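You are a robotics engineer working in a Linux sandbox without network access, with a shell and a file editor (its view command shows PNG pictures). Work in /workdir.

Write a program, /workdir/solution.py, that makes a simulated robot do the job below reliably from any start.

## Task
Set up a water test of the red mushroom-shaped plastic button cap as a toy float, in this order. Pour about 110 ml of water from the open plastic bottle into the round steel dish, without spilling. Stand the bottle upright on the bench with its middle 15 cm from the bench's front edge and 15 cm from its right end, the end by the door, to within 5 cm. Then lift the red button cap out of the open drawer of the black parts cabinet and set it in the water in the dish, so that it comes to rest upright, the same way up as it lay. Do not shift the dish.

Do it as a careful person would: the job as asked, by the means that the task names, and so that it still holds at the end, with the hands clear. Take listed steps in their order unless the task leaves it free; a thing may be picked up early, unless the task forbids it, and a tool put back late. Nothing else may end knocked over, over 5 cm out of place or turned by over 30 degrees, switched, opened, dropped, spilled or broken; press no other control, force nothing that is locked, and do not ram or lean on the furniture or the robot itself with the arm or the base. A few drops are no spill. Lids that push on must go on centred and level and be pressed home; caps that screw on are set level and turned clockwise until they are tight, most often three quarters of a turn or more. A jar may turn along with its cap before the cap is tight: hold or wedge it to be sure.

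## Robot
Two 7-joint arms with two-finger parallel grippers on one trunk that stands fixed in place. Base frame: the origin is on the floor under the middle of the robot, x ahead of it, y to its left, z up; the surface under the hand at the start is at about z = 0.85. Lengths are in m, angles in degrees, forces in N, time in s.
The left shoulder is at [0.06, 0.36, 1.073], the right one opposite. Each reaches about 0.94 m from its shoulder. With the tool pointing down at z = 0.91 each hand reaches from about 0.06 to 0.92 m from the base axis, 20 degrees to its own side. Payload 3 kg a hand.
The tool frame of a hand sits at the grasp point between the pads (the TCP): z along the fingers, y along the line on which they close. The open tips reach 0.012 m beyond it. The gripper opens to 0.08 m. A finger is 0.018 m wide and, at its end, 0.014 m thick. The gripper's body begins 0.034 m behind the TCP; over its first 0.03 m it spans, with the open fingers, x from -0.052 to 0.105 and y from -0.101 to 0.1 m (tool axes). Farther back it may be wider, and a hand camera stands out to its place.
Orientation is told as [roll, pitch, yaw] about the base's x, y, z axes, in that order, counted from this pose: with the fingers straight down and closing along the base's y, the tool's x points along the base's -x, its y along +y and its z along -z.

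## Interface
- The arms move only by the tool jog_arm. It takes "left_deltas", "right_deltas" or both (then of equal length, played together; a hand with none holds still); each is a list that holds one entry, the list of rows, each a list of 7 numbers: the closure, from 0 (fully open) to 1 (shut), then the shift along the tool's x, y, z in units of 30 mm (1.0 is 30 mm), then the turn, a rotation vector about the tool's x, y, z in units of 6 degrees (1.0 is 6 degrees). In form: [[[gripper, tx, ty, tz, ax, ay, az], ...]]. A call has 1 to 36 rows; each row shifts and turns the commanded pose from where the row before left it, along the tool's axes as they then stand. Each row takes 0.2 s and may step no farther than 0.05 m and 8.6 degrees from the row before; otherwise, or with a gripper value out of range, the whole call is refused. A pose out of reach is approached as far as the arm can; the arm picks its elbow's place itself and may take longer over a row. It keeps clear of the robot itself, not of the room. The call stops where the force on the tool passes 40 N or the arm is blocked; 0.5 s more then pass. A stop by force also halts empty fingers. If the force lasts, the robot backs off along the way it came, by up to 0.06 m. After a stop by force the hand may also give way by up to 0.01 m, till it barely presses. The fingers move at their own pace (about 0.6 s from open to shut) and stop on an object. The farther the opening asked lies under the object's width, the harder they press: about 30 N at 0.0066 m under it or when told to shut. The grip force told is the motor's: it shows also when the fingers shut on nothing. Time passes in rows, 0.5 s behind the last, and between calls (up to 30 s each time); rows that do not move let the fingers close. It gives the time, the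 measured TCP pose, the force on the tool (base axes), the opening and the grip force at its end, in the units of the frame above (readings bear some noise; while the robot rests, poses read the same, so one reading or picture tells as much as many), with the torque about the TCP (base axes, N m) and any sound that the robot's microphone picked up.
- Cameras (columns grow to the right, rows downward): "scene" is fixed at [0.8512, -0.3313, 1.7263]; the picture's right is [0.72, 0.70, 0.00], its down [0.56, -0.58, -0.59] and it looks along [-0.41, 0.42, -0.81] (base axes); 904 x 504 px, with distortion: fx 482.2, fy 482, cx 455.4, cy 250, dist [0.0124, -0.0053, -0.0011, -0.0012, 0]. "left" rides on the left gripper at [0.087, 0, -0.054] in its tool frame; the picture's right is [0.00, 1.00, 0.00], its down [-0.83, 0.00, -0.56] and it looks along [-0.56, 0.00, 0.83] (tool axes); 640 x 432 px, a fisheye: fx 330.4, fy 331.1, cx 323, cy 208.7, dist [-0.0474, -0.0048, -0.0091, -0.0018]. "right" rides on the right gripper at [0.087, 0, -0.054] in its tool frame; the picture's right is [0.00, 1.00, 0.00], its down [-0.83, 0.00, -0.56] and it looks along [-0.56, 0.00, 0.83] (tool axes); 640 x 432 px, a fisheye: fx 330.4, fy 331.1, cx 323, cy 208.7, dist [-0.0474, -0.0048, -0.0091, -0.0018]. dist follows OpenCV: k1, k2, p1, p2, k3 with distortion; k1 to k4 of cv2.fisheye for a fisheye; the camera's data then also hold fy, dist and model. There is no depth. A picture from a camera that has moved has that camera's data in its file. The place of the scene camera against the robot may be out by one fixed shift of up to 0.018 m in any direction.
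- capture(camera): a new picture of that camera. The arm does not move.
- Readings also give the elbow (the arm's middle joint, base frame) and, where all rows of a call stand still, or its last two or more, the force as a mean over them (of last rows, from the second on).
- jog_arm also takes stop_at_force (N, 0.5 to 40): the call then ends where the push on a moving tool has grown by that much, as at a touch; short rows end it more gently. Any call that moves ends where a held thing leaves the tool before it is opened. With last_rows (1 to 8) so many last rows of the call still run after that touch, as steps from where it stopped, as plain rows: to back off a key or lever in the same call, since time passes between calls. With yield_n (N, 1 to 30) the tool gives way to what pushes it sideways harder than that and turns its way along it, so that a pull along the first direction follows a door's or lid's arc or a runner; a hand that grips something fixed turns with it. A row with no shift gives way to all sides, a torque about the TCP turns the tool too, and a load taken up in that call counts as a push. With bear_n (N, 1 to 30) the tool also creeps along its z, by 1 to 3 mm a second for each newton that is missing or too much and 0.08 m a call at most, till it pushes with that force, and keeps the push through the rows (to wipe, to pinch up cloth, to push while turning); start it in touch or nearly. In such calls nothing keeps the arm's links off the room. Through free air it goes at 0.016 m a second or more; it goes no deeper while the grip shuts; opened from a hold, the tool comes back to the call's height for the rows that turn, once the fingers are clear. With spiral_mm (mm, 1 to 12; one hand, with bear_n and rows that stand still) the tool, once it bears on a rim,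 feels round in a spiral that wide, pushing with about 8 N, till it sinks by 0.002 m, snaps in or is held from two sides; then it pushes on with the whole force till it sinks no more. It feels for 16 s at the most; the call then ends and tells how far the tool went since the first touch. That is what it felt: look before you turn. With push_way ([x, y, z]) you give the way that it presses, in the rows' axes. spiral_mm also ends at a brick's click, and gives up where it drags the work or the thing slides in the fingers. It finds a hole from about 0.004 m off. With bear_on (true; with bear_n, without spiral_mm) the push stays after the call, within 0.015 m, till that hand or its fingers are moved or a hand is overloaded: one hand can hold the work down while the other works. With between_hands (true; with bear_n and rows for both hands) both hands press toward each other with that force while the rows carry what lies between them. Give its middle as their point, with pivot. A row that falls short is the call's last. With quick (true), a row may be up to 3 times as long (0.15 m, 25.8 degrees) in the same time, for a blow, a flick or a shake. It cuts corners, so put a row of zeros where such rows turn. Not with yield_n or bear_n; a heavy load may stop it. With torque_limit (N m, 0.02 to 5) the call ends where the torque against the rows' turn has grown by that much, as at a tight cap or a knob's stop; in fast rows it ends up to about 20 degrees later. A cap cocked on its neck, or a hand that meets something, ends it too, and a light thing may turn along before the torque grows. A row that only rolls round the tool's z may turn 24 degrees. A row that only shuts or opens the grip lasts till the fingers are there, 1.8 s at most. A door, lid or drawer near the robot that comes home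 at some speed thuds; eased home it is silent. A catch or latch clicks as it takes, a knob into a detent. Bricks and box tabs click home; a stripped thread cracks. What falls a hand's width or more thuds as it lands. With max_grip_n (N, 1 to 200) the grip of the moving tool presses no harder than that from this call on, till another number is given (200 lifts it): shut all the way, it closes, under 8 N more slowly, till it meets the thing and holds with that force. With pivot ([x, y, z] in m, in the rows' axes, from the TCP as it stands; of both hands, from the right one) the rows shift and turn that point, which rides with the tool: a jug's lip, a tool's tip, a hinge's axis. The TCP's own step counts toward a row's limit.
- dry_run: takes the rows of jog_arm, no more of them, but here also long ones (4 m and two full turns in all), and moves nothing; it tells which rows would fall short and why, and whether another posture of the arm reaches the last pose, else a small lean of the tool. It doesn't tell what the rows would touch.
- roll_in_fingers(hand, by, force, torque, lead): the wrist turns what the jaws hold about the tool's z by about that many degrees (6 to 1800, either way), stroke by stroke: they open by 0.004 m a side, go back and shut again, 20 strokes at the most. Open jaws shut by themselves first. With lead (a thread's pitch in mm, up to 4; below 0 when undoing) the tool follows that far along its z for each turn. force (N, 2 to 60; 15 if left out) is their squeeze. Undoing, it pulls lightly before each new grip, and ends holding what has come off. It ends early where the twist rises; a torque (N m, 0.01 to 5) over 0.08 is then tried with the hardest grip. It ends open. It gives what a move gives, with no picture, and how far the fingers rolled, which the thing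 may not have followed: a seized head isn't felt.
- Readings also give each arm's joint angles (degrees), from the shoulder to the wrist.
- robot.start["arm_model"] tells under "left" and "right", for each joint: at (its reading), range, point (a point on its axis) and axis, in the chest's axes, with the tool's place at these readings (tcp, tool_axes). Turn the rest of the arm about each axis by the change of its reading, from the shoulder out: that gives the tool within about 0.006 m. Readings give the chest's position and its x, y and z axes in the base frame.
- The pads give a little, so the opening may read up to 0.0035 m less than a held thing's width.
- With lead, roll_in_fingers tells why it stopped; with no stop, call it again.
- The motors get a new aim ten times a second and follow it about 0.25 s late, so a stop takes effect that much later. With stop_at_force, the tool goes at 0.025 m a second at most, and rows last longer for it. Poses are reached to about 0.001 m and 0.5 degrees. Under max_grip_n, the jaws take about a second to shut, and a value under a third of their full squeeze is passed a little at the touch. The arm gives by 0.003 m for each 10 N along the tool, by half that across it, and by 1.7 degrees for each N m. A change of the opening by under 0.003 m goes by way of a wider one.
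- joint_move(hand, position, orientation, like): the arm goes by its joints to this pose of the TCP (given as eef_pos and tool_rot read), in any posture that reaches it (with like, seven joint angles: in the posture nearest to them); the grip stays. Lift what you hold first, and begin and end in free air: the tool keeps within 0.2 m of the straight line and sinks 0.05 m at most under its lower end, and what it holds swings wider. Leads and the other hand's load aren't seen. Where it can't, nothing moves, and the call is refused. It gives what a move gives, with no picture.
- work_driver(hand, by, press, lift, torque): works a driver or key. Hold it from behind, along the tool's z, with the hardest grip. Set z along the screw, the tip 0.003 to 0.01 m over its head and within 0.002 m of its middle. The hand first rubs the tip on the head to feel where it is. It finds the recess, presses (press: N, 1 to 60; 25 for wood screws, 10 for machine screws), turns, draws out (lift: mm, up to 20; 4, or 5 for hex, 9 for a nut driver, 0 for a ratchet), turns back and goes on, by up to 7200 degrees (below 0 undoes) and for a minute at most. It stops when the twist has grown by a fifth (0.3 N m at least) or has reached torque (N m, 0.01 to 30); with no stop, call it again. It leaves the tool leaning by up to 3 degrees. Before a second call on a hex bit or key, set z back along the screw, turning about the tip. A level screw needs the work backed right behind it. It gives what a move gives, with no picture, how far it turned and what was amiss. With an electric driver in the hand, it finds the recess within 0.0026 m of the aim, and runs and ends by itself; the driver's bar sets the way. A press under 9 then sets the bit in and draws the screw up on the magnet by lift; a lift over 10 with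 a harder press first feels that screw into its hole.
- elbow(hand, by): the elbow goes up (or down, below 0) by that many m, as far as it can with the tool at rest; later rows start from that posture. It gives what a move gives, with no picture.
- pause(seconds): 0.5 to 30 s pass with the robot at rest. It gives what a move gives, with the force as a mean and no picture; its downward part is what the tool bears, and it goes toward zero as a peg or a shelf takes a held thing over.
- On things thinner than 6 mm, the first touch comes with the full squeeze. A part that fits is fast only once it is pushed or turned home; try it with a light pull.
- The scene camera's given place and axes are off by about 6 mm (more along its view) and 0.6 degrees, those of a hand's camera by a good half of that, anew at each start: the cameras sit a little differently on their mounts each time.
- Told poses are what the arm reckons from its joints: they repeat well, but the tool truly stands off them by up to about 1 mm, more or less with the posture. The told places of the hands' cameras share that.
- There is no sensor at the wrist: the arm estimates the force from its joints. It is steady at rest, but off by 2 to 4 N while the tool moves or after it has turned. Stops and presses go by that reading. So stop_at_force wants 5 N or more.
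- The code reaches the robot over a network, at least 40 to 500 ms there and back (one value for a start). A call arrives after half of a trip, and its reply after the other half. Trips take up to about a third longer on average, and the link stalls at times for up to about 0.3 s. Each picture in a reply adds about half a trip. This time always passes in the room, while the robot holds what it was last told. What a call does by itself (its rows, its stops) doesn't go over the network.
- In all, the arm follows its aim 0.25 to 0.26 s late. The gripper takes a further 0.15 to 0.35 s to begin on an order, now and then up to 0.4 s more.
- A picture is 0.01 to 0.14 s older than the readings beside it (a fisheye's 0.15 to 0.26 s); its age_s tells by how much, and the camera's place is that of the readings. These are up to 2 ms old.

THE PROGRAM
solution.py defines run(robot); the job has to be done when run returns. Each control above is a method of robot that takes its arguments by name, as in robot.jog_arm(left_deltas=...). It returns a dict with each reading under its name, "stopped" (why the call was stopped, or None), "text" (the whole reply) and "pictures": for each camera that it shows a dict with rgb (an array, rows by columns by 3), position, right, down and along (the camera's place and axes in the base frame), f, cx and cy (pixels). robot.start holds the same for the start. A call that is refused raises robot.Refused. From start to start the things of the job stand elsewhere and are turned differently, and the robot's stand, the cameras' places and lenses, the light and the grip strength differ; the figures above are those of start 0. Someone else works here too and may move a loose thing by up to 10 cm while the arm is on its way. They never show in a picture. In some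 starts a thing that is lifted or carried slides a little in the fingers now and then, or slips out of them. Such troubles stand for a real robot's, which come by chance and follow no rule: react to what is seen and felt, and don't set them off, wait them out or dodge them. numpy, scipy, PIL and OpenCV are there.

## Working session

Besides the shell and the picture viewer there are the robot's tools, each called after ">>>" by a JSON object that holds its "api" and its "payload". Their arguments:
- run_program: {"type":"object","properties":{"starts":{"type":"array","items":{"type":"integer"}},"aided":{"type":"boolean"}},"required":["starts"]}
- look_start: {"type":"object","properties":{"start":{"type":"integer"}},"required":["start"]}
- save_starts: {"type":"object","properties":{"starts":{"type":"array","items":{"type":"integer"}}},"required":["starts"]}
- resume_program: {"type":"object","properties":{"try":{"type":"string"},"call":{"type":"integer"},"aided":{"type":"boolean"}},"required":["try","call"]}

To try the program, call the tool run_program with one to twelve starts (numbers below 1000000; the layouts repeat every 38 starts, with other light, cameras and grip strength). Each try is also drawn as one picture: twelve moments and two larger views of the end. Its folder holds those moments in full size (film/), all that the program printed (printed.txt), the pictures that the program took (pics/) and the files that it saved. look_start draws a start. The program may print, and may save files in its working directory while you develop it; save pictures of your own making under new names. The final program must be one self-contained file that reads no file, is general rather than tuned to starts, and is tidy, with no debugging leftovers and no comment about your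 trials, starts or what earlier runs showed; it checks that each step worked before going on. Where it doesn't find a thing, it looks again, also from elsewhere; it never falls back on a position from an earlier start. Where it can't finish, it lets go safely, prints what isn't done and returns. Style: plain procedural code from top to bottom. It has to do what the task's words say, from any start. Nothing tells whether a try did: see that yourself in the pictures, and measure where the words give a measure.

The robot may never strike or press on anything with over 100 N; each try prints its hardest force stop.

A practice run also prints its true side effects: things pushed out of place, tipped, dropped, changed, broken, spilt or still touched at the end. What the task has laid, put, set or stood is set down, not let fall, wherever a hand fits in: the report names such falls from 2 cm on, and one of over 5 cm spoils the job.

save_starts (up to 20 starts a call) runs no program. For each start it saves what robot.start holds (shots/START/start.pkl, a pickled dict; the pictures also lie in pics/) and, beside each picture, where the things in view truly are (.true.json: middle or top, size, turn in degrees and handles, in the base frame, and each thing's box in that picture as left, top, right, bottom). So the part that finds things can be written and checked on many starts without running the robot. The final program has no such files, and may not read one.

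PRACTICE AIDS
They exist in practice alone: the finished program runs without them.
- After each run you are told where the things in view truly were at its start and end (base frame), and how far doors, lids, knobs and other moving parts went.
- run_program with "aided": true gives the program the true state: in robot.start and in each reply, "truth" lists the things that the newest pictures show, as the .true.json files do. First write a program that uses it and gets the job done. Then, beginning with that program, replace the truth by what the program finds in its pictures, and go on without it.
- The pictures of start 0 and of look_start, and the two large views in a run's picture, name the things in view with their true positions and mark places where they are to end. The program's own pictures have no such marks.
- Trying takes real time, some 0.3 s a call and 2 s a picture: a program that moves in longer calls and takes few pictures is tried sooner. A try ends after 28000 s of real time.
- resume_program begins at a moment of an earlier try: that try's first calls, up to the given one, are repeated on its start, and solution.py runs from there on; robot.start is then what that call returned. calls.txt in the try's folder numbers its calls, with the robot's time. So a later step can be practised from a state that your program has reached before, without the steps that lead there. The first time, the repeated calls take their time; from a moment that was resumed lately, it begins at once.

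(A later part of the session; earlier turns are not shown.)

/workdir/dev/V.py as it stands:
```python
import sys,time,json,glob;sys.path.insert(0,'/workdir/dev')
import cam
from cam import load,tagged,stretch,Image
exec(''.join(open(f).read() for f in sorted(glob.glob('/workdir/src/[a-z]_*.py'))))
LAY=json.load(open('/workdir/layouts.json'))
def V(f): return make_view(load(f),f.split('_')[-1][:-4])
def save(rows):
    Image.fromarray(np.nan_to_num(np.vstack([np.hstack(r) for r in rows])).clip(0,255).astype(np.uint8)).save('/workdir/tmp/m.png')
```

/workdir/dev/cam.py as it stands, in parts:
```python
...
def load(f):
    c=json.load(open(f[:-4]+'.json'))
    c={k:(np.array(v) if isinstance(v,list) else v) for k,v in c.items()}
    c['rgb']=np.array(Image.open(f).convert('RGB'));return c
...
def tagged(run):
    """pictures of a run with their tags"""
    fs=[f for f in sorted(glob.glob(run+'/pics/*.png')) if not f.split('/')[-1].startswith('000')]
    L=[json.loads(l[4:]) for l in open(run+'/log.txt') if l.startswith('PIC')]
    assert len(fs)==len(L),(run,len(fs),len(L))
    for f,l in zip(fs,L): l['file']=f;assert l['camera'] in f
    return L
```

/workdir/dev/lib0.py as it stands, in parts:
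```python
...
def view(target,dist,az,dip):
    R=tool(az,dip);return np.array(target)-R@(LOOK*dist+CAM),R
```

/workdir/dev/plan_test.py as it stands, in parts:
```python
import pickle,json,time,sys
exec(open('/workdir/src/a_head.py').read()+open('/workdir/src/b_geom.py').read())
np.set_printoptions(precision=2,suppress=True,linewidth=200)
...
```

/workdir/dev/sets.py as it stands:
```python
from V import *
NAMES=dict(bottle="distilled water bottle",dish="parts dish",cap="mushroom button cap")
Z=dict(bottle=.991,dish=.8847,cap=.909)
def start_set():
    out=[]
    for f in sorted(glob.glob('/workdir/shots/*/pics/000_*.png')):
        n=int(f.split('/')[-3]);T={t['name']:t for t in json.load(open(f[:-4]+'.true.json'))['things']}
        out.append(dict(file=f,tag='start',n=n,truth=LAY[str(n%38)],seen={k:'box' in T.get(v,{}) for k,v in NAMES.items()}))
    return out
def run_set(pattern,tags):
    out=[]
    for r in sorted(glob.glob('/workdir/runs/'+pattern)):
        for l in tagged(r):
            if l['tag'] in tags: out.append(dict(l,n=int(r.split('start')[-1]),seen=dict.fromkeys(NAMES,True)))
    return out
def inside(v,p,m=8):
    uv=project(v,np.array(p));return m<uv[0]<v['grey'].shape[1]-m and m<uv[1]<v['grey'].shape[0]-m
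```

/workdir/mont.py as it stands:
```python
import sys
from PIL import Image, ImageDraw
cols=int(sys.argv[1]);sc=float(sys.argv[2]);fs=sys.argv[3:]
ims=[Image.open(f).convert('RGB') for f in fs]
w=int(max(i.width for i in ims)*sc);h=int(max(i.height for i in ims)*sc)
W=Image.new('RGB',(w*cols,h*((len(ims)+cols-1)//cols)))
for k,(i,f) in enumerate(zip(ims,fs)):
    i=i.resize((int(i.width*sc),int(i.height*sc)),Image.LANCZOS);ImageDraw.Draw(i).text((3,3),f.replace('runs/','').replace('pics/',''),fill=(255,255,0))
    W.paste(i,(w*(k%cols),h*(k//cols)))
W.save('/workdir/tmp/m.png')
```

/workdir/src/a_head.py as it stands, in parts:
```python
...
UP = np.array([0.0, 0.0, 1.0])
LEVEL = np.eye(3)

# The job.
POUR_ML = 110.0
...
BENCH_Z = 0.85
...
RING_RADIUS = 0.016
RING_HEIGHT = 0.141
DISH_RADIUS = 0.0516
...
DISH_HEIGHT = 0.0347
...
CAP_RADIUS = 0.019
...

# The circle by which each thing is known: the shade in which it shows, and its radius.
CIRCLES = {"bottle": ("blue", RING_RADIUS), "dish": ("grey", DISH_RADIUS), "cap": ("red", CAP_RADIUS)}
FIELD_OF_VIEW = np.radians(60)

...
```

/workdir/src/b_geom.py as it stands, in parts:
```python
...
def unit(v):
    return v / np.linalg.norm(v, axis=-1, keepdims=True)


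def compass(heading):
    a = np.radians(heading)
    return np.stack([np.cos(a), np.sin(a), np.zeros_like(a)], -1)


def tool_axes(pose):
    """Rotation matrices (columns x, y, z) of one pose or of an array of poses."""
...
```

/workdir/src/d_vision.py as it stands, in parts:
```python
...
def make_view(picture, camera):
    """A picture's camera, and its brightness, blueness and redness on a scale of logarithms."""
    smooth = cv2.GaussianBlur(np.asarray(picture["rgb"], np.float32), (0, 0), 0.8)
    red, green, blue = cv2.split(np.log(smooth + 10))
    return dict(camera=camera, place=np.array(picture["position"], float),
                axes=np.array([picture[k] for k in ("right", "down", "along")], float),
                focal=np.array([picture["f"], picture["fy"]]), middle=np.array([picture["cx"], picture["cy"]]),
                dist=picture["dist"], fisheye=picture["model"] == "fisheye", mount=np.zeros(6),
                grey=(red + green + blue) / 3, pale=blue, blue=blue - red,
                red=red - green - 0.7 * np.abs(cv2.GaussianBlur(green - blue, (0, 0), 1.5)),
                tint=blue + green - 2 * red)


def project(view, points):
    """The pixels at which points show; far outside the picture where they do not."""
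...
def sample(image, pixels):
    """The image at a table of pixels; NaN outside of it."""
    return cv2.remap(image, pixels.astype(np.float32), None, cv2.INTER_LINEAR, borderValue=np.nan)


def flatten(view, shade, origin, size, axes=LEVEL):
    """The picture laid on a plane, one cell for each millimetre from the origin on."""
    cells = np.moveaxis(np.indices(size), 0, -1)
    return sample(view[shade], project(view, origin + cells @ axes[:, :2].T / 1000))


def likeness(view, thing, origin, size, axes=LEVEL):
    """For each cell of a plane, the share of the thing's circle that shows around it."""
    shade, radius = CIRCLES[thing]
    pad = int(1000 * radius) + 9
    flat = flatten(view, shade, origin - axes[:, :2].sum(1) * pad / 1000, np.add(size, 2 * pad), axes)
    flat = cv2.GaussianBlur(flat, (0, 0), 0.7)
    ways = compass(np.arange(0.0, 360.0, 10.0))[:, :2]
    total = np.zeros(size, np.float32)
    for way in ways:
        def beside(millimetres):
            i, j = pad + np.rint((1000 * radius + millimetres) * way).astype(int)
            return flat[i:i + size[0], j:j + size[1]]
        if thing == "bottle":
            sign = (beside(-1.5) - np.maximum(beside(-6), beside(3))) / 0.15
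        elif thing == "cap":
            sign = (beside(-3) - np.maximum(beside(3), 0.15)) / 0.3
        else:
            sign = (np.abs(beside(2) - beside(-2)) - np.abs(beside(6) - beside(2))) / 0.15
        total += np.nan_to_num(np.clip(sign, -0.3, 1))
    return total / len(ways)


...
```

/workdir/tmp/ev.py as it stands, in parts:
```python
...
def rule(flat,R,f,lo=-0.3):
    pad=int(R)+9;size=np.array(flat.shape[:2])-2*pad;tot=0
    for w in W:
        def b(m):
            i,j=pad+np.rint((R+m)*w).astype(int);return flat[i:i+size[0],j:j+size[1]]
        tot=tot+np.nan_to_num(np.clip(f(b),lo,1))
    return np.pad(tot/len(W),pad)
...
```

```bash
cd /workdir && cat > tmp/ev2.py <<'E'
exec(open('tmp/ev.py').read().split('res=[]')[0])
S=[l for l in start_set() if 'scene' not in l['file']]+[l for l in run_set('00[78]*',('survey','dish','overdish','final','tilt60')) if l['camera']!='scene']
def orient(flat,s,eps,R):
    g=cv2.GaussianBlur(flat,(0,0),s);gx=cv2.Sobel(g,-1,1,0)/8;gy=cv2.Sobel(g,-1,0,1)/8
    n=gx*gx+gy*gy+eps**2;y,x=np.mgrid[-56:57,-56:57];r=np.hypot(x,y)+1e-9;k=np.exp(-(r-R)**2/1.0);k/=k.sum()
    F=lambda a,b:cv2.filter2D(np.nan_to_num(a/n),-1,b)
    return F(gx*gx-gy*gy,k*(x*x-y*y)/r**2)+F(2*gx*gy,k*2*x*y/r**2)
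res=[]
for l in S:
    v=V(l['file']);p=np.r_[l['truth']['dish'][:2],.8847]
    cap=np.array(LAY[str(l['n']%38)]['cap']);o=np.r_[cap-[.597+.03,.341+.03],.8847];size=(680,900)
    vis=l['seen']['dish'] and inside(v,p,35)
    px=project(v,o+np.moveaxis(np.indices(size),0,-1)@LEVEL[:2]/1000)
    G=sample(v['grey'],px)
    g=cv2.GaussianBlur(G,(0,0),0.7)
    M=dict(a=rule(g,51.6,lambda b:(abs(b(2)-b(-2))-abs(b(6)-b(2)))/.15),
           b=rule(g,51.6,lambda b:(abs(b(2)-b(-2))-1.5*abs(b(6)-b(2)))/.1,-1),
           c=orient(G,0.8,0.015,51.3),d=orient(G,1.2,0.01,51.3),e=orient(G,0.6,0.03,51.3))
    M['f']=(M['b']+M['c'])/2
    i,j=np.indices(size);near=np.hypot(i-(p-o)[0]*1000,j-(p-o)[1]*1000)<35
    res.append((l['file'],l['tag'],vis,np.linalg.norm(v['place']-p),{k:(m[near].max(),m[~near].max(),np.hypot(i-(p-o)[0]*1000,j-(p-o)[1]*1000).ravel()[m.argmax()]) for k,m in M.items()}))
pickle.dump(res,open('tmp/ev.pkl','wb'))
for k in res[0][4]:
    for nm,sel in (('far',('start','survey')),('dish',('dish',)),('over',('overdish','final')),('tilt',('tilt60',))):
        t=[r[4][k][0] for r in res if r[2] and r[1] in sel];f=[r[4][k][1] for r in res if r[1] in sel];e=[r[4][k][2] for r in res if r[2] and r[1] in sel]
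        print(k,nm,len(t),np.percentile(t,[0,10,25,50]).round(2),'false',np.percentile(f,[50,90,100]).round(2),'err',np.percentile(e,[50,90,100]).round())
E
time python3 tmp/ev2.py
```

```text
a far 43 [0.37 0.47 0.59 0.7 ] false [0.32 0.45 0.65] err [  4.  10. 543.]
a dish 18 [0.55 0.68 0.75 0.79] false [0.37 0.45 0.52] err [3. 5. 7.]
a over 10 [0.46 0.56 0.6  0.66] false [0.37 0.41 0.41] err [3. 5. 5.]
a tilt 9 [0.41 0.42 0.42 0.46] false [0.41 0.53 0.54] err [25. 49. 55.]
b far 43 [-0.05  0.3   0.44  0.61] false [0.19 0.36 0.56] err [  4.  23. 542.]
b dish 18 [0.4  0.53 0.6  0.68] false [0.26 0.33 0.41] err [3. 5. 7.]
b over 10 [0.29 0.32 0.46 0.51] false [0.25 0.26 0.28] err [ 3.  7. 28.]
b tilt 9 [0.24 0.25 0.27 0.32] false [0.29 0.41 0.42] err [ 20.  78. 169.]
c far 43 [0.49 0.58 0.64 0.75] false [0.44 0.51 0.81] err [ 4. 24. 35.]
c dish 18 [0.66 0.7  0.73 0.81] false [0.39 0.44 0.49] err [4. 5. 6.]
c over 10 [0.6  0.61 0.62 0.69] false [0.4  0.52 0.53] err [2. 4. 6.]
c tilt 9 [0.42 0.45 0.48 0.54] false [0.44 0.49 0.59] err [ 23.  59. 164.]
d far 43 [0.5  0.61 0.68 0.77] false [0.47 0.58 0.84] err [ 4. 28. 37.]
d dish 18 [0.72 0.76 0.79 0.85] false [0.43 0.49 0.55] err [4. 6. 7.]
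d over 10 [0.58 0.63 0.66 0.69] false [0.44 0.54 0.57] err [4. 6. 7.]
d tilt 9 [0.46 0.48 0.51 0.53] false [0.52 0.56 0.68] err [ 32. 148. 148.]
e far 43 [0.4  0.48 0.57 0.67] false [0.37 0.44 0.74] err [ 4.  9. 27.]
e dish 18 [0.55 0.61 0.65 0.76] false [0.31 0.38 0.41] err [4. 4. 6.]
e over 10 [0.54 0.55 0.58 0.61] false [0.34 0.45 0.46] err [3. 4. 6.]
e tilt 9 [0.35 0.38 0.44 0.48] false [0.37 0.4  0.42] err [ 23.  59. 164.]
f far 43 [0.25 0.4  0.52 0.65] false [0.23 0.39 0.61] err [  4.  10. 542.]
f dish 18 [0.53 0.61 0.66 0.72] false [0.24 0.33 0.39] err [3. 5. 7.]
f over 10 [0.39 0.44 0.53 0.57] false [0.25 0.33 0.34] err [3. 5. 7.]
f tilt 9 [0.3  0.31 0.38 0.39] false [0.26 0.38 0.38] err [22. 35. 48.]
real	1m35.036s
user	1m33.232s
sys	0m0.577s
```

```bash
cd /workdir && python3 - <<'E'
import pickle,os
R=pickle.load(open('tmp/ev.pkl','rb'))
fs=[]
for r in R:
    t,f,e=r[4]['e']
    if f>0.46 or (r[2] and e>9 and r[1]!='tilt60'): print(r[0][9:],r[1],r[2],round(r[3],2),round(t,2),round(f,2),round(e));fs.append(r[0])
os.system('python3 mont.py 5 0.55 '+' '.join(fs))
E
```

```text
shots/12/pics/000_right.png start True 0.49 0.4 0.35 16
shots/18/pics/000_left.png start True 0.4 0.76 0.46 1
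shots/28/pics/000_right.png start True 0.58 0.46 0.36 27
shots/33/pics/000_right.png start True 0.44 0.79 0.32 10
runs/007_start30/pics/002_left.png survey True 0.41 0.9 0.58 1
runs/008_start14/pics/004_left.png survey True 0.52 0.9 0.74 1
runs/008_start26/pics/004_left.png survey True 0.55 0.44 0.36 24
runs/008_start3/pics/004_left.png survey True 0.56 0.68 0.53 7
runs/008_start3/pics/085_left.png final True 0.16 0.7 0.46 1
runs/008_start30/pics/002_left.png survey True 0.41 0.9 0.58 1
runs/008_start34/pics/004_left.png survey True 0.51 0.91 0.74 1
runs/008_start34/pics/010_right.png survey True 0.65 0.61 0.51 4
runs/008_start5/pics/009_right.png survey False 0.49 0.47 0.47 34
```

View /workdir/tmp/m.png

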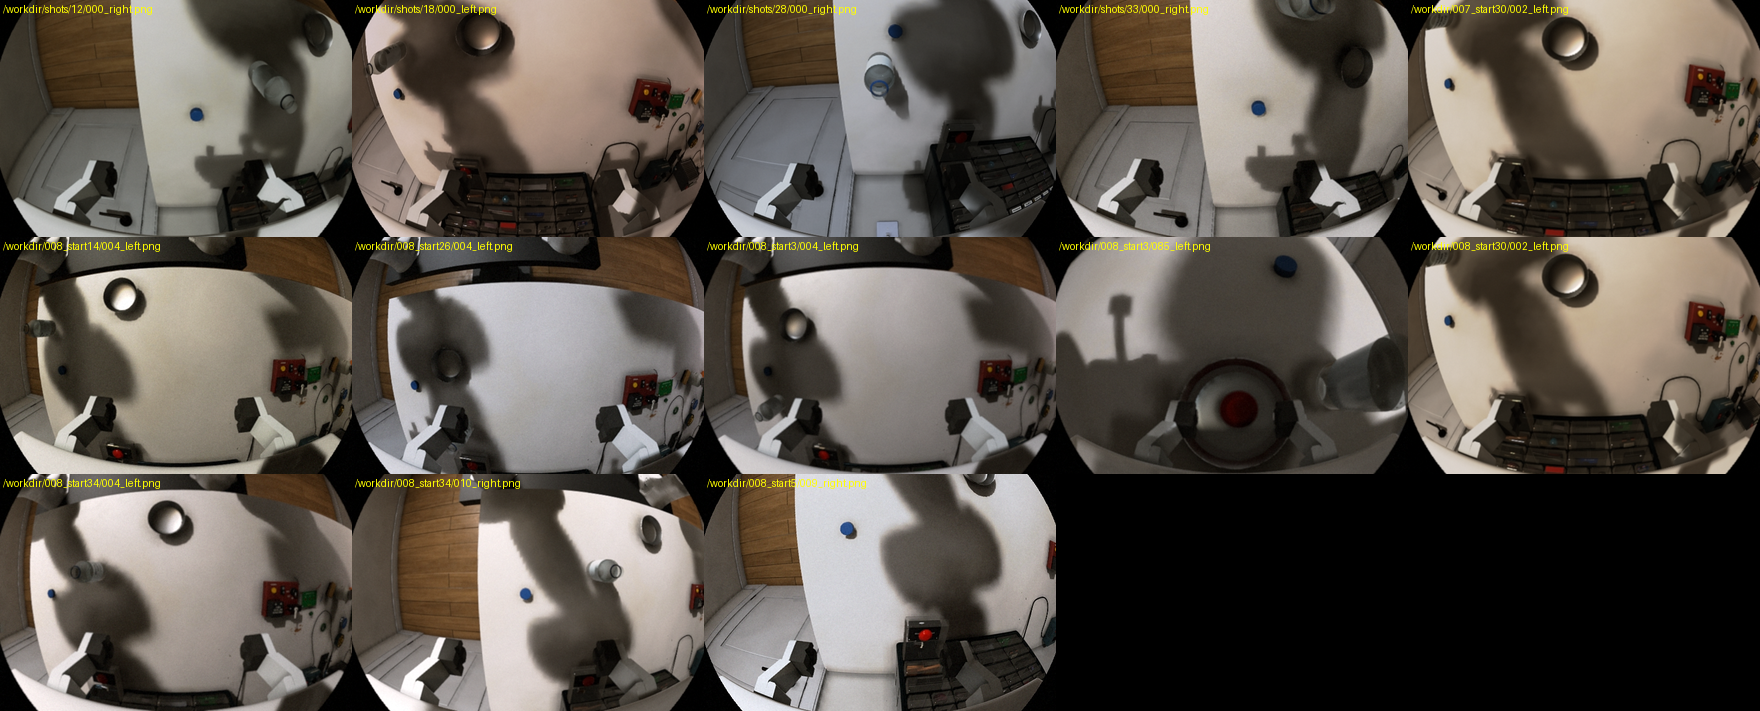

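```bash
cd /workdir && python3 - <<'E'
s=open('src/d_vision.py').read()
s=s[:s.index('def likeness')]
s=s.replace('''grey=(red + green + blue) / 3, pale=blue, blue=blue - red,''','''grey=grey, pale=blue, blue=blue - red - 0.5 * grey,''').replace('''    return dict(camera=camera''','''    grey = (red + green + blue) / 3
    return dict(camera=camera''')
s+='''def likeness(view, thing, origin, size, axes):
    """For each cell of a plane, the share of the thing's circle that shows around it."""
    shade, radius = CIRCLES[thing]
    pad = int(1000 * radius) + 6
    flat = flatten(view, shade, origin - axes[:, :2].sum(1) * pad / 1000, size + 2 * pad, axes)
    flat = cv2.GaussianBlur(flat, (0, 0), 0.7)
    slope_x, slope_y = cv2.Sobel(flat, -1, 0, 1) / 8, cv2.Sobel(flat, -1, 1, 0) / 8
    steepness = slope_x ** 2 + slope_y ** 2 + 0.03 ** 2
    square, skew = (slope_x ** 2 - slope_y ** 2) / steepness, 2 * slope_x * slope_y / steepness
    angles = np.radians(np.arange(0, 360, 10))
    total = np.zeros(size, np.float32)
    for angle in angles:
        def beside(image, millimetres):
            i, j = (pad + round((1000 * radius + millimetres) * way(angle)) for way in (np.cos, np.sin))
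            return image[i:i + size[0], j:j + size[1]]
        if thing == "bottle":
            sign = (beside(flat, -1.5) - np.maximum(beside(flat, -6), beside(flat, 3))) / 0.1
        elif thing == "cap":
            sign = (beside(flat, -3) - np.maximum(beside(flat, 3), 0.15)) / 0.25
        else:
            sign = beside(square, 0) * np.cos(2 * angle) + beside(skew, 0) * np.sin(2 * angle)
        total += np.nan_to_num(np.tanh(sign) if thing != "dish" else sign)
    return total / len(angles)


def search(view, thing, middle, span, axes=LEVEL):
    """The share of the thing's circle that shows, and its centre, at the best place within span of middle."""
    size = np.rint(2000 * np.array(span[:2])).astype(int) + 1
    finds = []
    for height in np.linspace(-span[2], span[2], 2 * min(int(np.ceil(span[2] / 0.0015)), 12) + 1):
        origin = middle + axes @ [-span[0], -span[1], height]
        shares = likeness(view, thing, origin, size, axes)
        broad = ndimage.gaussian_filter(shares, 1.0)
        i, j = np.unravel_index(np.argmax(broad), size)
        finds.append((broad[i, j], shares[i, j], origin + axes @ [i, j, 0] / 1000))
    return max(finds, key=lambda find: find[0])[1:]


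def circle(radius, axes=LEVEL):
    return radius * compass(np.arange(0.0, 360.0, 4.0)) @ axes.T


def misfit(outline, view, centre):
    """How far, in m, each point of a traced outline lies outside of the circle round centre."""
    pixels = outline["pixels"] - project(view, centre + outline["rim"])
    return (pixels * outline["outward"]).sum(1) * outline["pixel_size"]


def trace(view, thing, centre, axes=LEVEL, height_doubt=0.01):
    """Fit the thing's circle to the edges near it; gives the outline, with its centre."""
    shade, radius = CIRCLES[thing]
    rim, guess = circle(radius, axes), centre
    pixel_size = np.linalg.norm(centre - view["place"]) / view["focal"][0]
    for reach in (0.003, 0.0015, 0.001):
        pixels = project(view, centre + rim)
        outward = unit((np.roll(pixels, -1, 0) - np.roll(pixels, 1, 0))[:, ::-1] * [-1, 1])
        steps = np.arange(-1, 1.01, 0.025) * (reach / pixel_size + 1)
        profile = sample(view[shade], pixels[:, None] + steps[:, None] * outward[:, None])
        fall = -ndimage.gaussian_filter(profile, (0.6, 0.6 / (steps[1] - steps[0])), (0, 1), mode=("wrap", "nearest"))
        fall = np.nan_to_num(np.abs(fall) if thing == "dish" else fall) / (steps[1] - steps[0])
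        best = fall.argmax(1)
        clear = (fall.max(1) > 0.008) & (best > 2) & (best < len(steps) - 3)
        outline = dict(view=view, rim=rim, pixels=pixels + steps[best, None] * outward,
                       outward=outward * clear[:, None], pixel_size=pixel_size)
        scatter = 0.5 * pixel_size + 0.0001
        doubt = np.array([0.01, 0.01, height_doubt])
        centre = least_squares(lambda c: np.r_[misfit(outline, view, c) / scatter, (c - guess) @ axes / doubt],
                               centre, loss="cauchy", x_scale=0.001).x
    fits = clear & (np.abs(misfit(outline, view, centre)) < 2 * scatter)
    return dict(outline, outward=outward * fits[:, None], centre=centre, share=fits.mean())
'''
open('src/d_vision.py','w').write(s)
E
cat > tmp/z.py <<'E'
import sys;sys.path.insert(0,'/workdir/dev')
from sets import *
np.set_printoptions(precision=1)
from collections import defaultdict
R=defaultdict(list)
for l in run_set('00[78]*',('bottle','hover','pre','stood','dish','caphigh','cappre','capgrip','capheld','overdish','final')):
    v=V(l['file'])
    for k in dict(bottle=['bottle'],hover=['bottle'],pre=['bottle'],stood=['bottle'],dish=['dish'],overdish=['dish','cap'],final=['dish','cap']).get(l['tag'],['cap']):
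        t=np.array(l['truth'][k][:3]);t[2]=Z[k] if k!='cap' else t[2]+0.002
        s,p=search(v,k,t,[.03,.03,.01 if k=='cap' else 0.004])
        o=trace(v,k,p);d=np.linalg.norm(t-v['place'])
        R[l['tag'],k].append([s,o['share'],np.linalg.norm(o['centre']-t)*1000,(np.linalg.norm(o['centre']-v['place'])-d)*1000,d])
for k,r in R.items():
    r=np.array(r);print(k,'d',r[:,4].mean().round(2),'like',(r[:,0]*100).round().astype(int),'share',(r[:,1]*100).round().astype(int),'\n     err',r[:,2],'depth',r[:,3])
E
time python3 tmp/z.py
```

```text
('bottle', 'bottle') d 0.19 like [100  97  99 100  99 100  99  97 100 100  99 100 100  98  96  87  99  63] share [100  92 100 100 100 100 100  99 100 100 100 100 100 100 100 100 100  88] 
     err [6.6 9.2 4.4 4.7 8.7 8.9 3.9 6.3 4.7 3.9 0.9 2.9 7.2 9.  1.8 0.6 5.3 6.5] depth [ 6.5  8.9 -1.1 -1.2  8.5  8.7  1.4  4.2 -2.7 -1.8  0.9  2.7  7.1  8.5 -0.6 -0.1  2.1  5.1]
('hover', 'bottle') d 0.22 like [ 96 100 100  96 100 100  98  99  60] share [100 100 100 100 100 100 100 100  88] 
     err [9.7 3.8 9.4 6.4 4.3 2.9 9.7 2.  8.2] depth [ 8.3 -1.   8.4  4.4  1.1  2.7  8.7  1.7  7.4]
('pre', 'bottle') d 0.1 like [85 94 97 89 93 98 82 85 89] share [77 79 87 70 83 81 86 77 71] 
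     err [3.7 5.3 5.4 4.1 7.6 4.5 2.2 5.6 5.5] depth [ 3.6 -2.8  2.4  0.8 -5.9 -4.   2.  -5.4 -3.2]
('stood', 'bottle') d 0.1 like [60 80 98 90 84 82 58 64 80] share [80 88 74 60 84 83 79 80 83] 
     err [0.6 5.9 5.7 4.1 7.5 5.1 2.7 2.4 5.6] depth [ 0.2 -3.8  3.4 -0.9 -6.  -4.9  2.5 -2.1 -3.2]
('dish', 'dish') d 0.17 like [90 82 93 98 75 91 79 73 96 97 71 74 86 73 92 89 92 97] share [98 82 96 91 74 79 78 77 92 86 93 87 99 86 94 77 98 84] 
     err [5.4 6.4 3.3 2.5 9.2 6.8 9.7 7.8 4.7 2.8 7.  5.  5.  6.8 1.8 2.  4.8 5.1] depth [ 4.9  5.9 -2.6 -1.4  8.2  5.9  9.6  7.5 -3.8 -0.9  6.9  4.3  4.5  6.5 -1.4 -0.7  1.7  1.4]
('caphigh', 'cap') d 0.32 like [100  99 100 100 100 100 100] share [ 99  96 100  96  98 100 100] 
     err [26.6 16.2 14.3 30.8 26.4 25.5 23.1] depth [-26.3 -16.1 -14.2 -30.6 -26.2 -25.5 -22.9]
('cappre', 'cap') d 0.16 like [100  99 100 100 100 100 100] share [100  96  99  96  93 100  88] 
     err [4.8 3.  8.1 4.  2.4 7.8 3.9] depth [-2.2  0.5  7.6 -2.4  1.9 -7.7 -3. ]
('capgrip', 'cap') d 0.11 like [97 84 93 97 87 98 97] share [60 86 79 78 73 78 83] 
     err [13.7  6.6  7.1  3.9  2.8  1.5  3.2] depth [13.1  5.7  6.1 -0.9  1.1 -0.9  2.6]
('capheld', 'cap') d 0.11 like [95 86 91 99 96 99 99] share [92 88 93 86 84 89 90] 
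     err [ 4.7  9.4 13.3  5.   9.1  2.2  5.4] depth [ 2.2  8.6 12.7  2.3  8.7  1.8  4.5]
('overdish', 'dish') d 0.16 like [79 65 76 70 62] share [78 73 76 76 78] 
     err [3.1 6.4 3.9 2.8 4.1] depth [-2.1  5.7 -1.3  2.6  2.7]
('overdish', 'cap') d 0.11 like [ 87  99 100  99 100] share [60 96 99 92 92] 
     err [12.6  8.   4.3  5.4  5.2] depth [12.4  6.7  0.5  4.9  4.6]
('final', 'dish') d 0.16 like [63 69 66 74 71] share [89 73 56 73 79] 
     err [3.2 7.7 7.6 3.  4.5] depth [-0.1  6.8  7.   2.7  3.3]
('final', 'cap') d 0.17 like [ 97  99  99  99 100] share [100 100 100 100 100] 
     err [ 5.3 13.  15.2 19.7 17.7] depth [ 4.3 12.4 14.7 19.7 17.5]
real	0m12.263s
user	0m11.133s
sys	0m0.219s
```

```bash
cd /workdir && python3 - <<'E'
s=open('src/d_vision.py').read()
s=s[:s.index('def misfit')]
s=s.replace("tint=blue + green - 2 * red)","red_edge=(smooth[..., 0] - smooth[..., 1]) / 100, tint=blue + green - 2 * red)")
s=s.replace('shade, radius = CIRCLES[thing]','shade, radius = CIRCLES[thing]["shade"], CIRCLES[thing]["radius"]')
s+='''def misfit(outline, view, centre):
    """How far, in m, each point of a traced outline lies outside of the circle round centre."""
    pixels = outline["pixels"] - project(view, centre + outline["rim"])
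    return (pixels * outline["outward"]).sum(1) * outline["pixel_size"]


def trace(view, thing, centre, axes=LEVEL, height_doubt=0.01):
    """Fit the thing's circle to the edges near it; gives the outline, with its centre."""
    shape, guess = CIRCLES[thing], centre
    rim = circle(shape["radius"] - shape["rounding"], axes)
    pixel_size = np.linalg.norm(centre + rim - view["place"], axis=1) / view["focal"][0]
    scatter = 0.5 * pixel_size + 0.0001
    doubt = np.array([0.01, 0.01, height_doubt])
    for reach in (0.003, 0.0015, 0.001):
        pixels = project(view, centre + rim)
        outward = unit((np.roll(pixels, -1, 0) - np.roll(pixels, 1, 0))[:, ::-1] * [-1, 1] + 1e-9)
        steps, step = np.linspace(-1 - reach / pixel_size.mean(), 1 + reach / pixel_size.mean(), 81, retstep=True)
        across = steps + (shape["rounding"] / pixel_size)[:, None]
        profile = sample(view[shape["edge"]], pixels[:, None] + across[..., None] * outward[:, None])
        fall = -ndimage.gaussian_filter(profile, (0.6, 0.6 / step), (0, 1), mode=("wrap", "nearest")) / step
        fall = np.nan_to_num(np.abs(fall) if thing == "dish" else fall)
        best = fall.argmax(1)
        clear = (fall.max(1) > 0.008) & (best > 2) & (best < len(steps) - 3)
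        outline = dict(view=view, rim=rim, pixels=pixels + steps[best, None] * outward,
                       outward=outward * clear[:, None], pixel_size=pixel_size)
        centre = least_squares(lambda c: np.r_[misfit(outline, view, c) / scatter, (c - guess) @ axes / doubt],
                               centre, loss="cauchy", x_scale=0.001).x
    fits = clear & (np.abs(misfit(outline, view, centre)) < 2 * scatter)
    return dict(outline, outward=outward * fits[:, None], centre=centre, share=fits.mean())


def settle(job):
    """Fit how the hands' cameras sit on their mounts, and the places of the things, to all outlines."""
    def errors(values):
        mounts, centres = dict(zip(HANDS, values[:12].reshape(2, 6))), values[12:].reshape(-1, 3)
        parts = [mount / MOUNT_DOUBT for mount in mounts.values()]
        for place, centre in zip(job["places"], centres):
            shape = CIRCLES[place["thing"]]
            parts.append([(centre[2] - BENCH_Z - shape["height"]) / shape["height_doubt"]])
            for outline in place["outlines"]:
                view = dict(outline["view"], mount=mounts[outline["view"]["camera"]])
                off = misfit(outline, view, centre)
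                parts.append((off - 0.6 * off.mean()) / (0.001 + 2 * outline["pixel_size"]))
        return np.concatenate(parts)

    start = np.concatenate([job["mount"][hand] for hand in HANDS] + [place["centre"] for place in job["places"]])
    values = least_squares(errors, start, x_scale=0.001).x
    job["mount"] = dict(zip(HANDS, values[:12].reshape(2, 6)))
    for place, centre in zip(job["places"], values[12:].reshape(-1, 3)):
        place["centre"] = centre
'''
open('src/d_vision.py','w').write(s)
s=open('src/a_head.py').read()
a=s.index('# The circle by');b=s.index('FIELD_OF_VIEW')
s=s[:a]+'''# The circle by which each thing is known (the bottle's blue ring, the rims of the dish and the cap):
# the shades in which it and its edge show, its size, and its height over the bench.
CIRCLES = {
    "bottle": dict(shade="blue", edge="blue", radius=RING_RADIUS, rounding=0.0012,
                   height=RING_HEIGHT, height_doubt=0.001),
    "dish": dict(shade="grey", edge="grey", radius=DISH_RADIUS, rounding=0.0,
                 height=DISH_HEIGHT, height_doubt=0.001),
    "cap": dict(shade="red", edge="red_edge", radius=CAP_RADIUS, rounding=0.003,
                height=0.05, height_doubt=0.1),
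}
MOUNT_DOUBT = np.array([0.003, 0.003, 0.006, 0.007, 0.007, 0.007])
'''+s[b:]
s=s.replace('LEVEL = np.eye(3)\n','LEVEL = np.eye(3)\nHANDS = ("left", "right")\n')
open('src/a_head.py','w').write(s)
E
cat > tmp/z2.py <<'E'
import sys;sys.path.insert(0,'/workdir/dev')
from sets import *
np.set_printoptions(precision=1)
from collections import defaultdict
R=defaultdict(list)
for r in sorted(glob.glob('runs/00[78]*')):
  job=dict(mount={h:np.zeros(6) for h in HANDS},places=[]);P={}
  for l in tagged(r):
    if l['tag'] not in ('bottle','hover','pre','stood','dish','caphigh','cappre','capgrip','capheld','overdish','final','gripped','before','after'): continue
    v=V(l['file']);v['mount']=job['mount'][v['camera']]
    for k in dict(dish=['dish'],overdish=['dish','cap'],final=['dish','cap']).get(l['tag'],['cap'] if 'cap' in l['tag'] else ['bottle']):
        t=np.array(l['truth'][k][:3]);t[2]+=dict(cap=0.002,bottle=.062,dish=.0177)[k]
        s,p=search(v,k,t,[.03,.03,.01 if k!='dish' else 0.004])
        o=trace(v,k,p);d=np.linalg.norm(t-v['place']);c=o['centre']
        if l['tag'] in('bottle','hover','dish','caphigh','cappre'):
            if k not in P: P[k]=dict(thing=k,centre=c,outlines=[]);job['places'].append(P[k])
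            P[k]['outlines'].append(o);settle(job);c=P[k]['centre']
        R[l['tag'],k].append([s,o['share'],np.linalg.norm((c-t)[:2])*1000,(np.linalg.norm(o['centre']-v['place'])-d)*1000,d,(c-t)[2]*1000])
  print(r,{h:m*[1e3,1e3,1e3,57,57,57] for h,m in job['mount'].items()})
for k,r in R.items():
    r=np.array(r);print(k,'share',(r[:,1]*100).round().astype(int),'xy',r[:,2],'z',r[:,5],'depth',r[:,3])
E
time python3 tmp/z2.py | sed 's/  */ /g'
```

```text
runs/007_start30 {'left': array([0., 0., 0., 0., 0., 0.]), 'right': array([-0.1, 2.5, -6.9, -0.1, 0. , -0. ])}
runs/007_start4 {'left': array([-0. , -1.1, 1.8, 0. , 0.1, -0. ]), 'right': array([ 1.5, 1.9, 2. , -0. , 0.1, 0.1])}
runs/007_start9 {'left': array([0., 0., 0., 0., 0., 0.]), 'right': array([-2.9, -0.3, -6.2, -0.2, 0.1, 0.3])}
runs/008_start14 {'left': array([-0. , -0.5, -7.4, -0.1, -0.1, -0.1]), 'right': array([ 0.2, 2.3, -1.6, 0.1, 0. , -0.1])}
runs/008_start26 {'left': array([-0.1, -2.5, 1.9, -0. , 0. , -0. ]), 'right': array([-2. , -2.1, 1.9, 0.2, -0.2, 0. ])}
runs/008_start3 {'left': array([ 0.1, -1.5, -3.9, 0.1, -0.4, -0.2]), 'right': array([ 1.3, 1.2, -0.1, 0. , 0. , 0.1])}
runs/008_start30 {'left': array([0., 0., 0., 0., 0., 0.]), 'right': array([ 0.1, 2.6, -5.7, 0.1, -0.1, 0. ])}
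runs/008_start34 {'left': array([0., 0., 0., 0., 0., 0.]), 'right': array([ 0.4, -1.6, 1.2, 0. , 0.1, -0.1])}
runs/008_start5 {'left': array([0., 0., 0., 0., 0., 0.]), 'right': array([-1. , -2. , -2.4, -0. , 0.1, 0.2])}
('bottle', 'bottle') share [100 92 100 100 100 100 100 100 100 100 100 100 100 100 100 100 100 87] xy [1.4 0.5 4.3 1.8 2.1 2.1 3.6 2.4 3.9 3.4 0.2 1.8 0.9 2.2 1.7 2.7 4.9 5.2] z [-0.1 1.1 0. 0.5 -0.1 -0.2 -0. 1.3 0. -0. -0. 0.1 -0.1 1.9 0. 0.9 -0. 0.8] depth [ 6.9 7.7 -0.8 -0.3 8.8 6.8 1.9 4.6 -2.8 0.2 1.3 3.3 7.9 7. 0. 0.8 2.5 5.1]
('hover', 'bottle') share [100 100 100 100 100 100 100 100 90] xy [0.5 1.8 0.9 2.6 0.3 1.8 1.8 0.5 4.8] z [ 1.2 0.5 -0.3 1.3 0.1 0. 1.9 1.1 0.8] depth [5.1 0.9 5. 4.1 2.4 2.6 6.2 2.4 4.3]
('pre', 'bottle') share [ 99 100 100 99 100 100 98 100 100] xy [1.6 2.4 3.6 2.9 2.7 1.8 2.1 1.6 4.5] z [ 1.9 0.6 -1.2 1.2 0.1 0.6 -0.2 2.6 -1. ] depth [ 0.6 1.9 3.2 1.1 0.9 1. 1.8 -1.8 -2. ]
('gripped', 'bottle') share [ 93 100 100 98 100 100 99 100 99] xy [1.4 0.4 2.2 2. 2.4 1.8 1.5 1.6 5. ] z [ 2.1 1.1 -0.5 1.1 0.3 0.6 0. 1.5 -1.1] depth [-2.1 -1. 0.3 -0.7 -0.9 -1.4 -0.8 -1.4 -1.7]
('before', 'bottle') share [ 92 94 94 98 100 100 93 100 100] xy [1.6 2.5 2. 2. 3. 1.9 1.5 1.9 5.7] z [ 2. 0.5 -0.1 1.6 1. 1. -0.1 1.7 -1. ] depth [-2.4 1.4 -0.3 -1.6 -1.2 -2. -1.1 -2.2 -2. ]
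('after', 'bottle') share [ 93 90 96 98 100 100 93 100 100] xy [1.7 1.9 2.2 2. 2.8 1.8 0.8 1. 5.9] z [ 2. 0.3 -0.5 1.7 0.5 1. 0.6 1.4 -0.3] depth [-2.5 1.2 -0.2 -0.4 -0. -1.9 -0.9 -1.3 -2.8]
('stood', 'bottle') share [ 92 100 100 99 99 98 89 90 98] xy [1. 2.4 3.6 2.5 2.1 1.4 1.5 2.3 4.3] z [ 1.9 0.2 -0.7 2. 0.4 0.8 -0.3 1.5 -1.5] depth [ 0.3 1.9 2.9 -1.1 0.2 -1.2 1.4 1.3 -1.4]
('dish', 'dish') share [98 82 96 91 74 79 78 77 92 91 93 88 99 86 94 80 98 83] xy [1. 1.3 1.9 1.6 1.8 1.4 1.9 1.8 2.7 1.1 1. 1.7 1.1 0.9 2.1 2.4 4.5 4.7] z [ 0.4 0.6 0.1 -0. -0.2 -0.7 -0.2 -0.9 0.1 0.1 -0.2 -1.2 0.2 0.2 0.1 -0.5 0.2 -0.4] depth [-2.9 -0.9 -2.6 0.7 2.5 -1.9 9.6 -1.3 -3.8 2.3 6.9 -1.8 -1.4 0.7 -1.5 0.3 -1.6 -1.6]
('caphigh', 'cap') share [100 100 100 100 100 100 100] xy [4.3 1.9 1.9 2.6 3.6 1.8 3.3] z [ 1.1 1.4 -4.1 2.8 1.3 2.4 -1.7] depth [-1.3 -2. 3.8 -3. -1.9 -2.2 1.3]
('cappre', 'cap') share [100 100 100 100 100 100 100] xy [3.7 0.9 2.7 2.1 2.2 1. 2.3] z [ 1.7 0.2 -2.8 4. -3.4 4. 2. ] depth [-1. -0.8 1.9 -0.6 -0.6 -1.5 -0.6]
('capgrip', 'cap') share [32 80 79 74 73 84 81] xy [4.6 0.4 2.5 2.1 2.5 1.2 2. ] z [-14.9 1.7 0.1 2.5 2.4 2. 1.3] depth [14.9 -1.6 -0.3 -2.4 -2.6 -2.1 -1.1]
('capheld', 'cap') share [78 86 52 78 68 72 76] xy [3.4 0.7 2.9 2.5 2.3 1.3 3.1] z [ -0.6 0.2 -32.8 -1.1 -4.2 -0.1 -0.1] depth [ 0.7 -0.1 32.4 1.2 4. -0. 0.3]
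('overdish', 'dish') share [79 74 74 74 79] xy [2.8 1.2 1.7 1. 3.2] z [0.4 0.7 0.5 1.4 0.5] depth [-0.7 -0.4 -0.4 -1.5 -0.3]
('overdish', 'cap') share [68 99 93 89 88] xy [2.7 1.5 2.3 2.4 2.3] z [ 2. 0.9 0.4 0.7 -0.9] depth [-2.4 -0.7 -0.4 -0.9 1. ]
('final', 'dish') share [90 74 52 74 78] xy [3. 1.4 3.6 0.7 3.1] z [-1.4 -0.7 -3.6 1.3 -0.1] depth [ 1.2 1. 3.5 -1.4 0.3]
('final', 'cap') share [ 99 100 93 90 93] xy [2.7 1. 1.9 0.9 2.6] z [ 0.1 -1.4 -6.9 -6.3 -6.7] depth [-0.2 1.5 6.9 6.2 6.9]
real	0m15.135s
user	0m15.737s
sys	0m0.236s
```

```bash
cd /workdir && cat > tmp/z3.py <<'E'
import sys;sys.path.insert(0,'/workdir/dev')
from sets import *
rows=[]
for r in ['007_start9','007_start4','008_start3','008_start34','008_start5','008_start30']:
  row=[]
  for l in tagged('runs/'+r):
    if l['tag'] not in ('before','after'): continue
    v=V(l['file']);pose=np.array(l['pose']);A=tool_axes(pose)@tool_axes(np.array([0,0,0,0,10.])).T
    t=np.array(l['truth']['bottle'][:3]);t[2]+=.062
    s,p=search(v,'bottle',t,[.015,.015,.012],A);ring=trace(v,'bottle',p,A)['centre']
    # rectify on the plane of the bottle's floor
    o=ring-0.139*A[:,2]
    g=np.moveaxis(np.indices((600,520)),0,-1)*0.00025*[-1,1]+[.115,-.065]
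    px=project(v,o+g@A[:,:2].T)
    G=sample(v['grey'],px);T=sample(v['tint'],px)
    G=np.nan_to_num(G,nan=4.5)
    row+=[cv2.resize(128+(G-ndimage.gaussian_filter(G,10))*1200,None,fx=.6,fy=.6),cv2.resize(128+(T-np.nanmedian(T))*700,None,fx=.6,fy=.6)]
  rows.append(row)
save(list(zip(*rows)))
E
python3 tmp/z3.py
```

```text
(no output)
```

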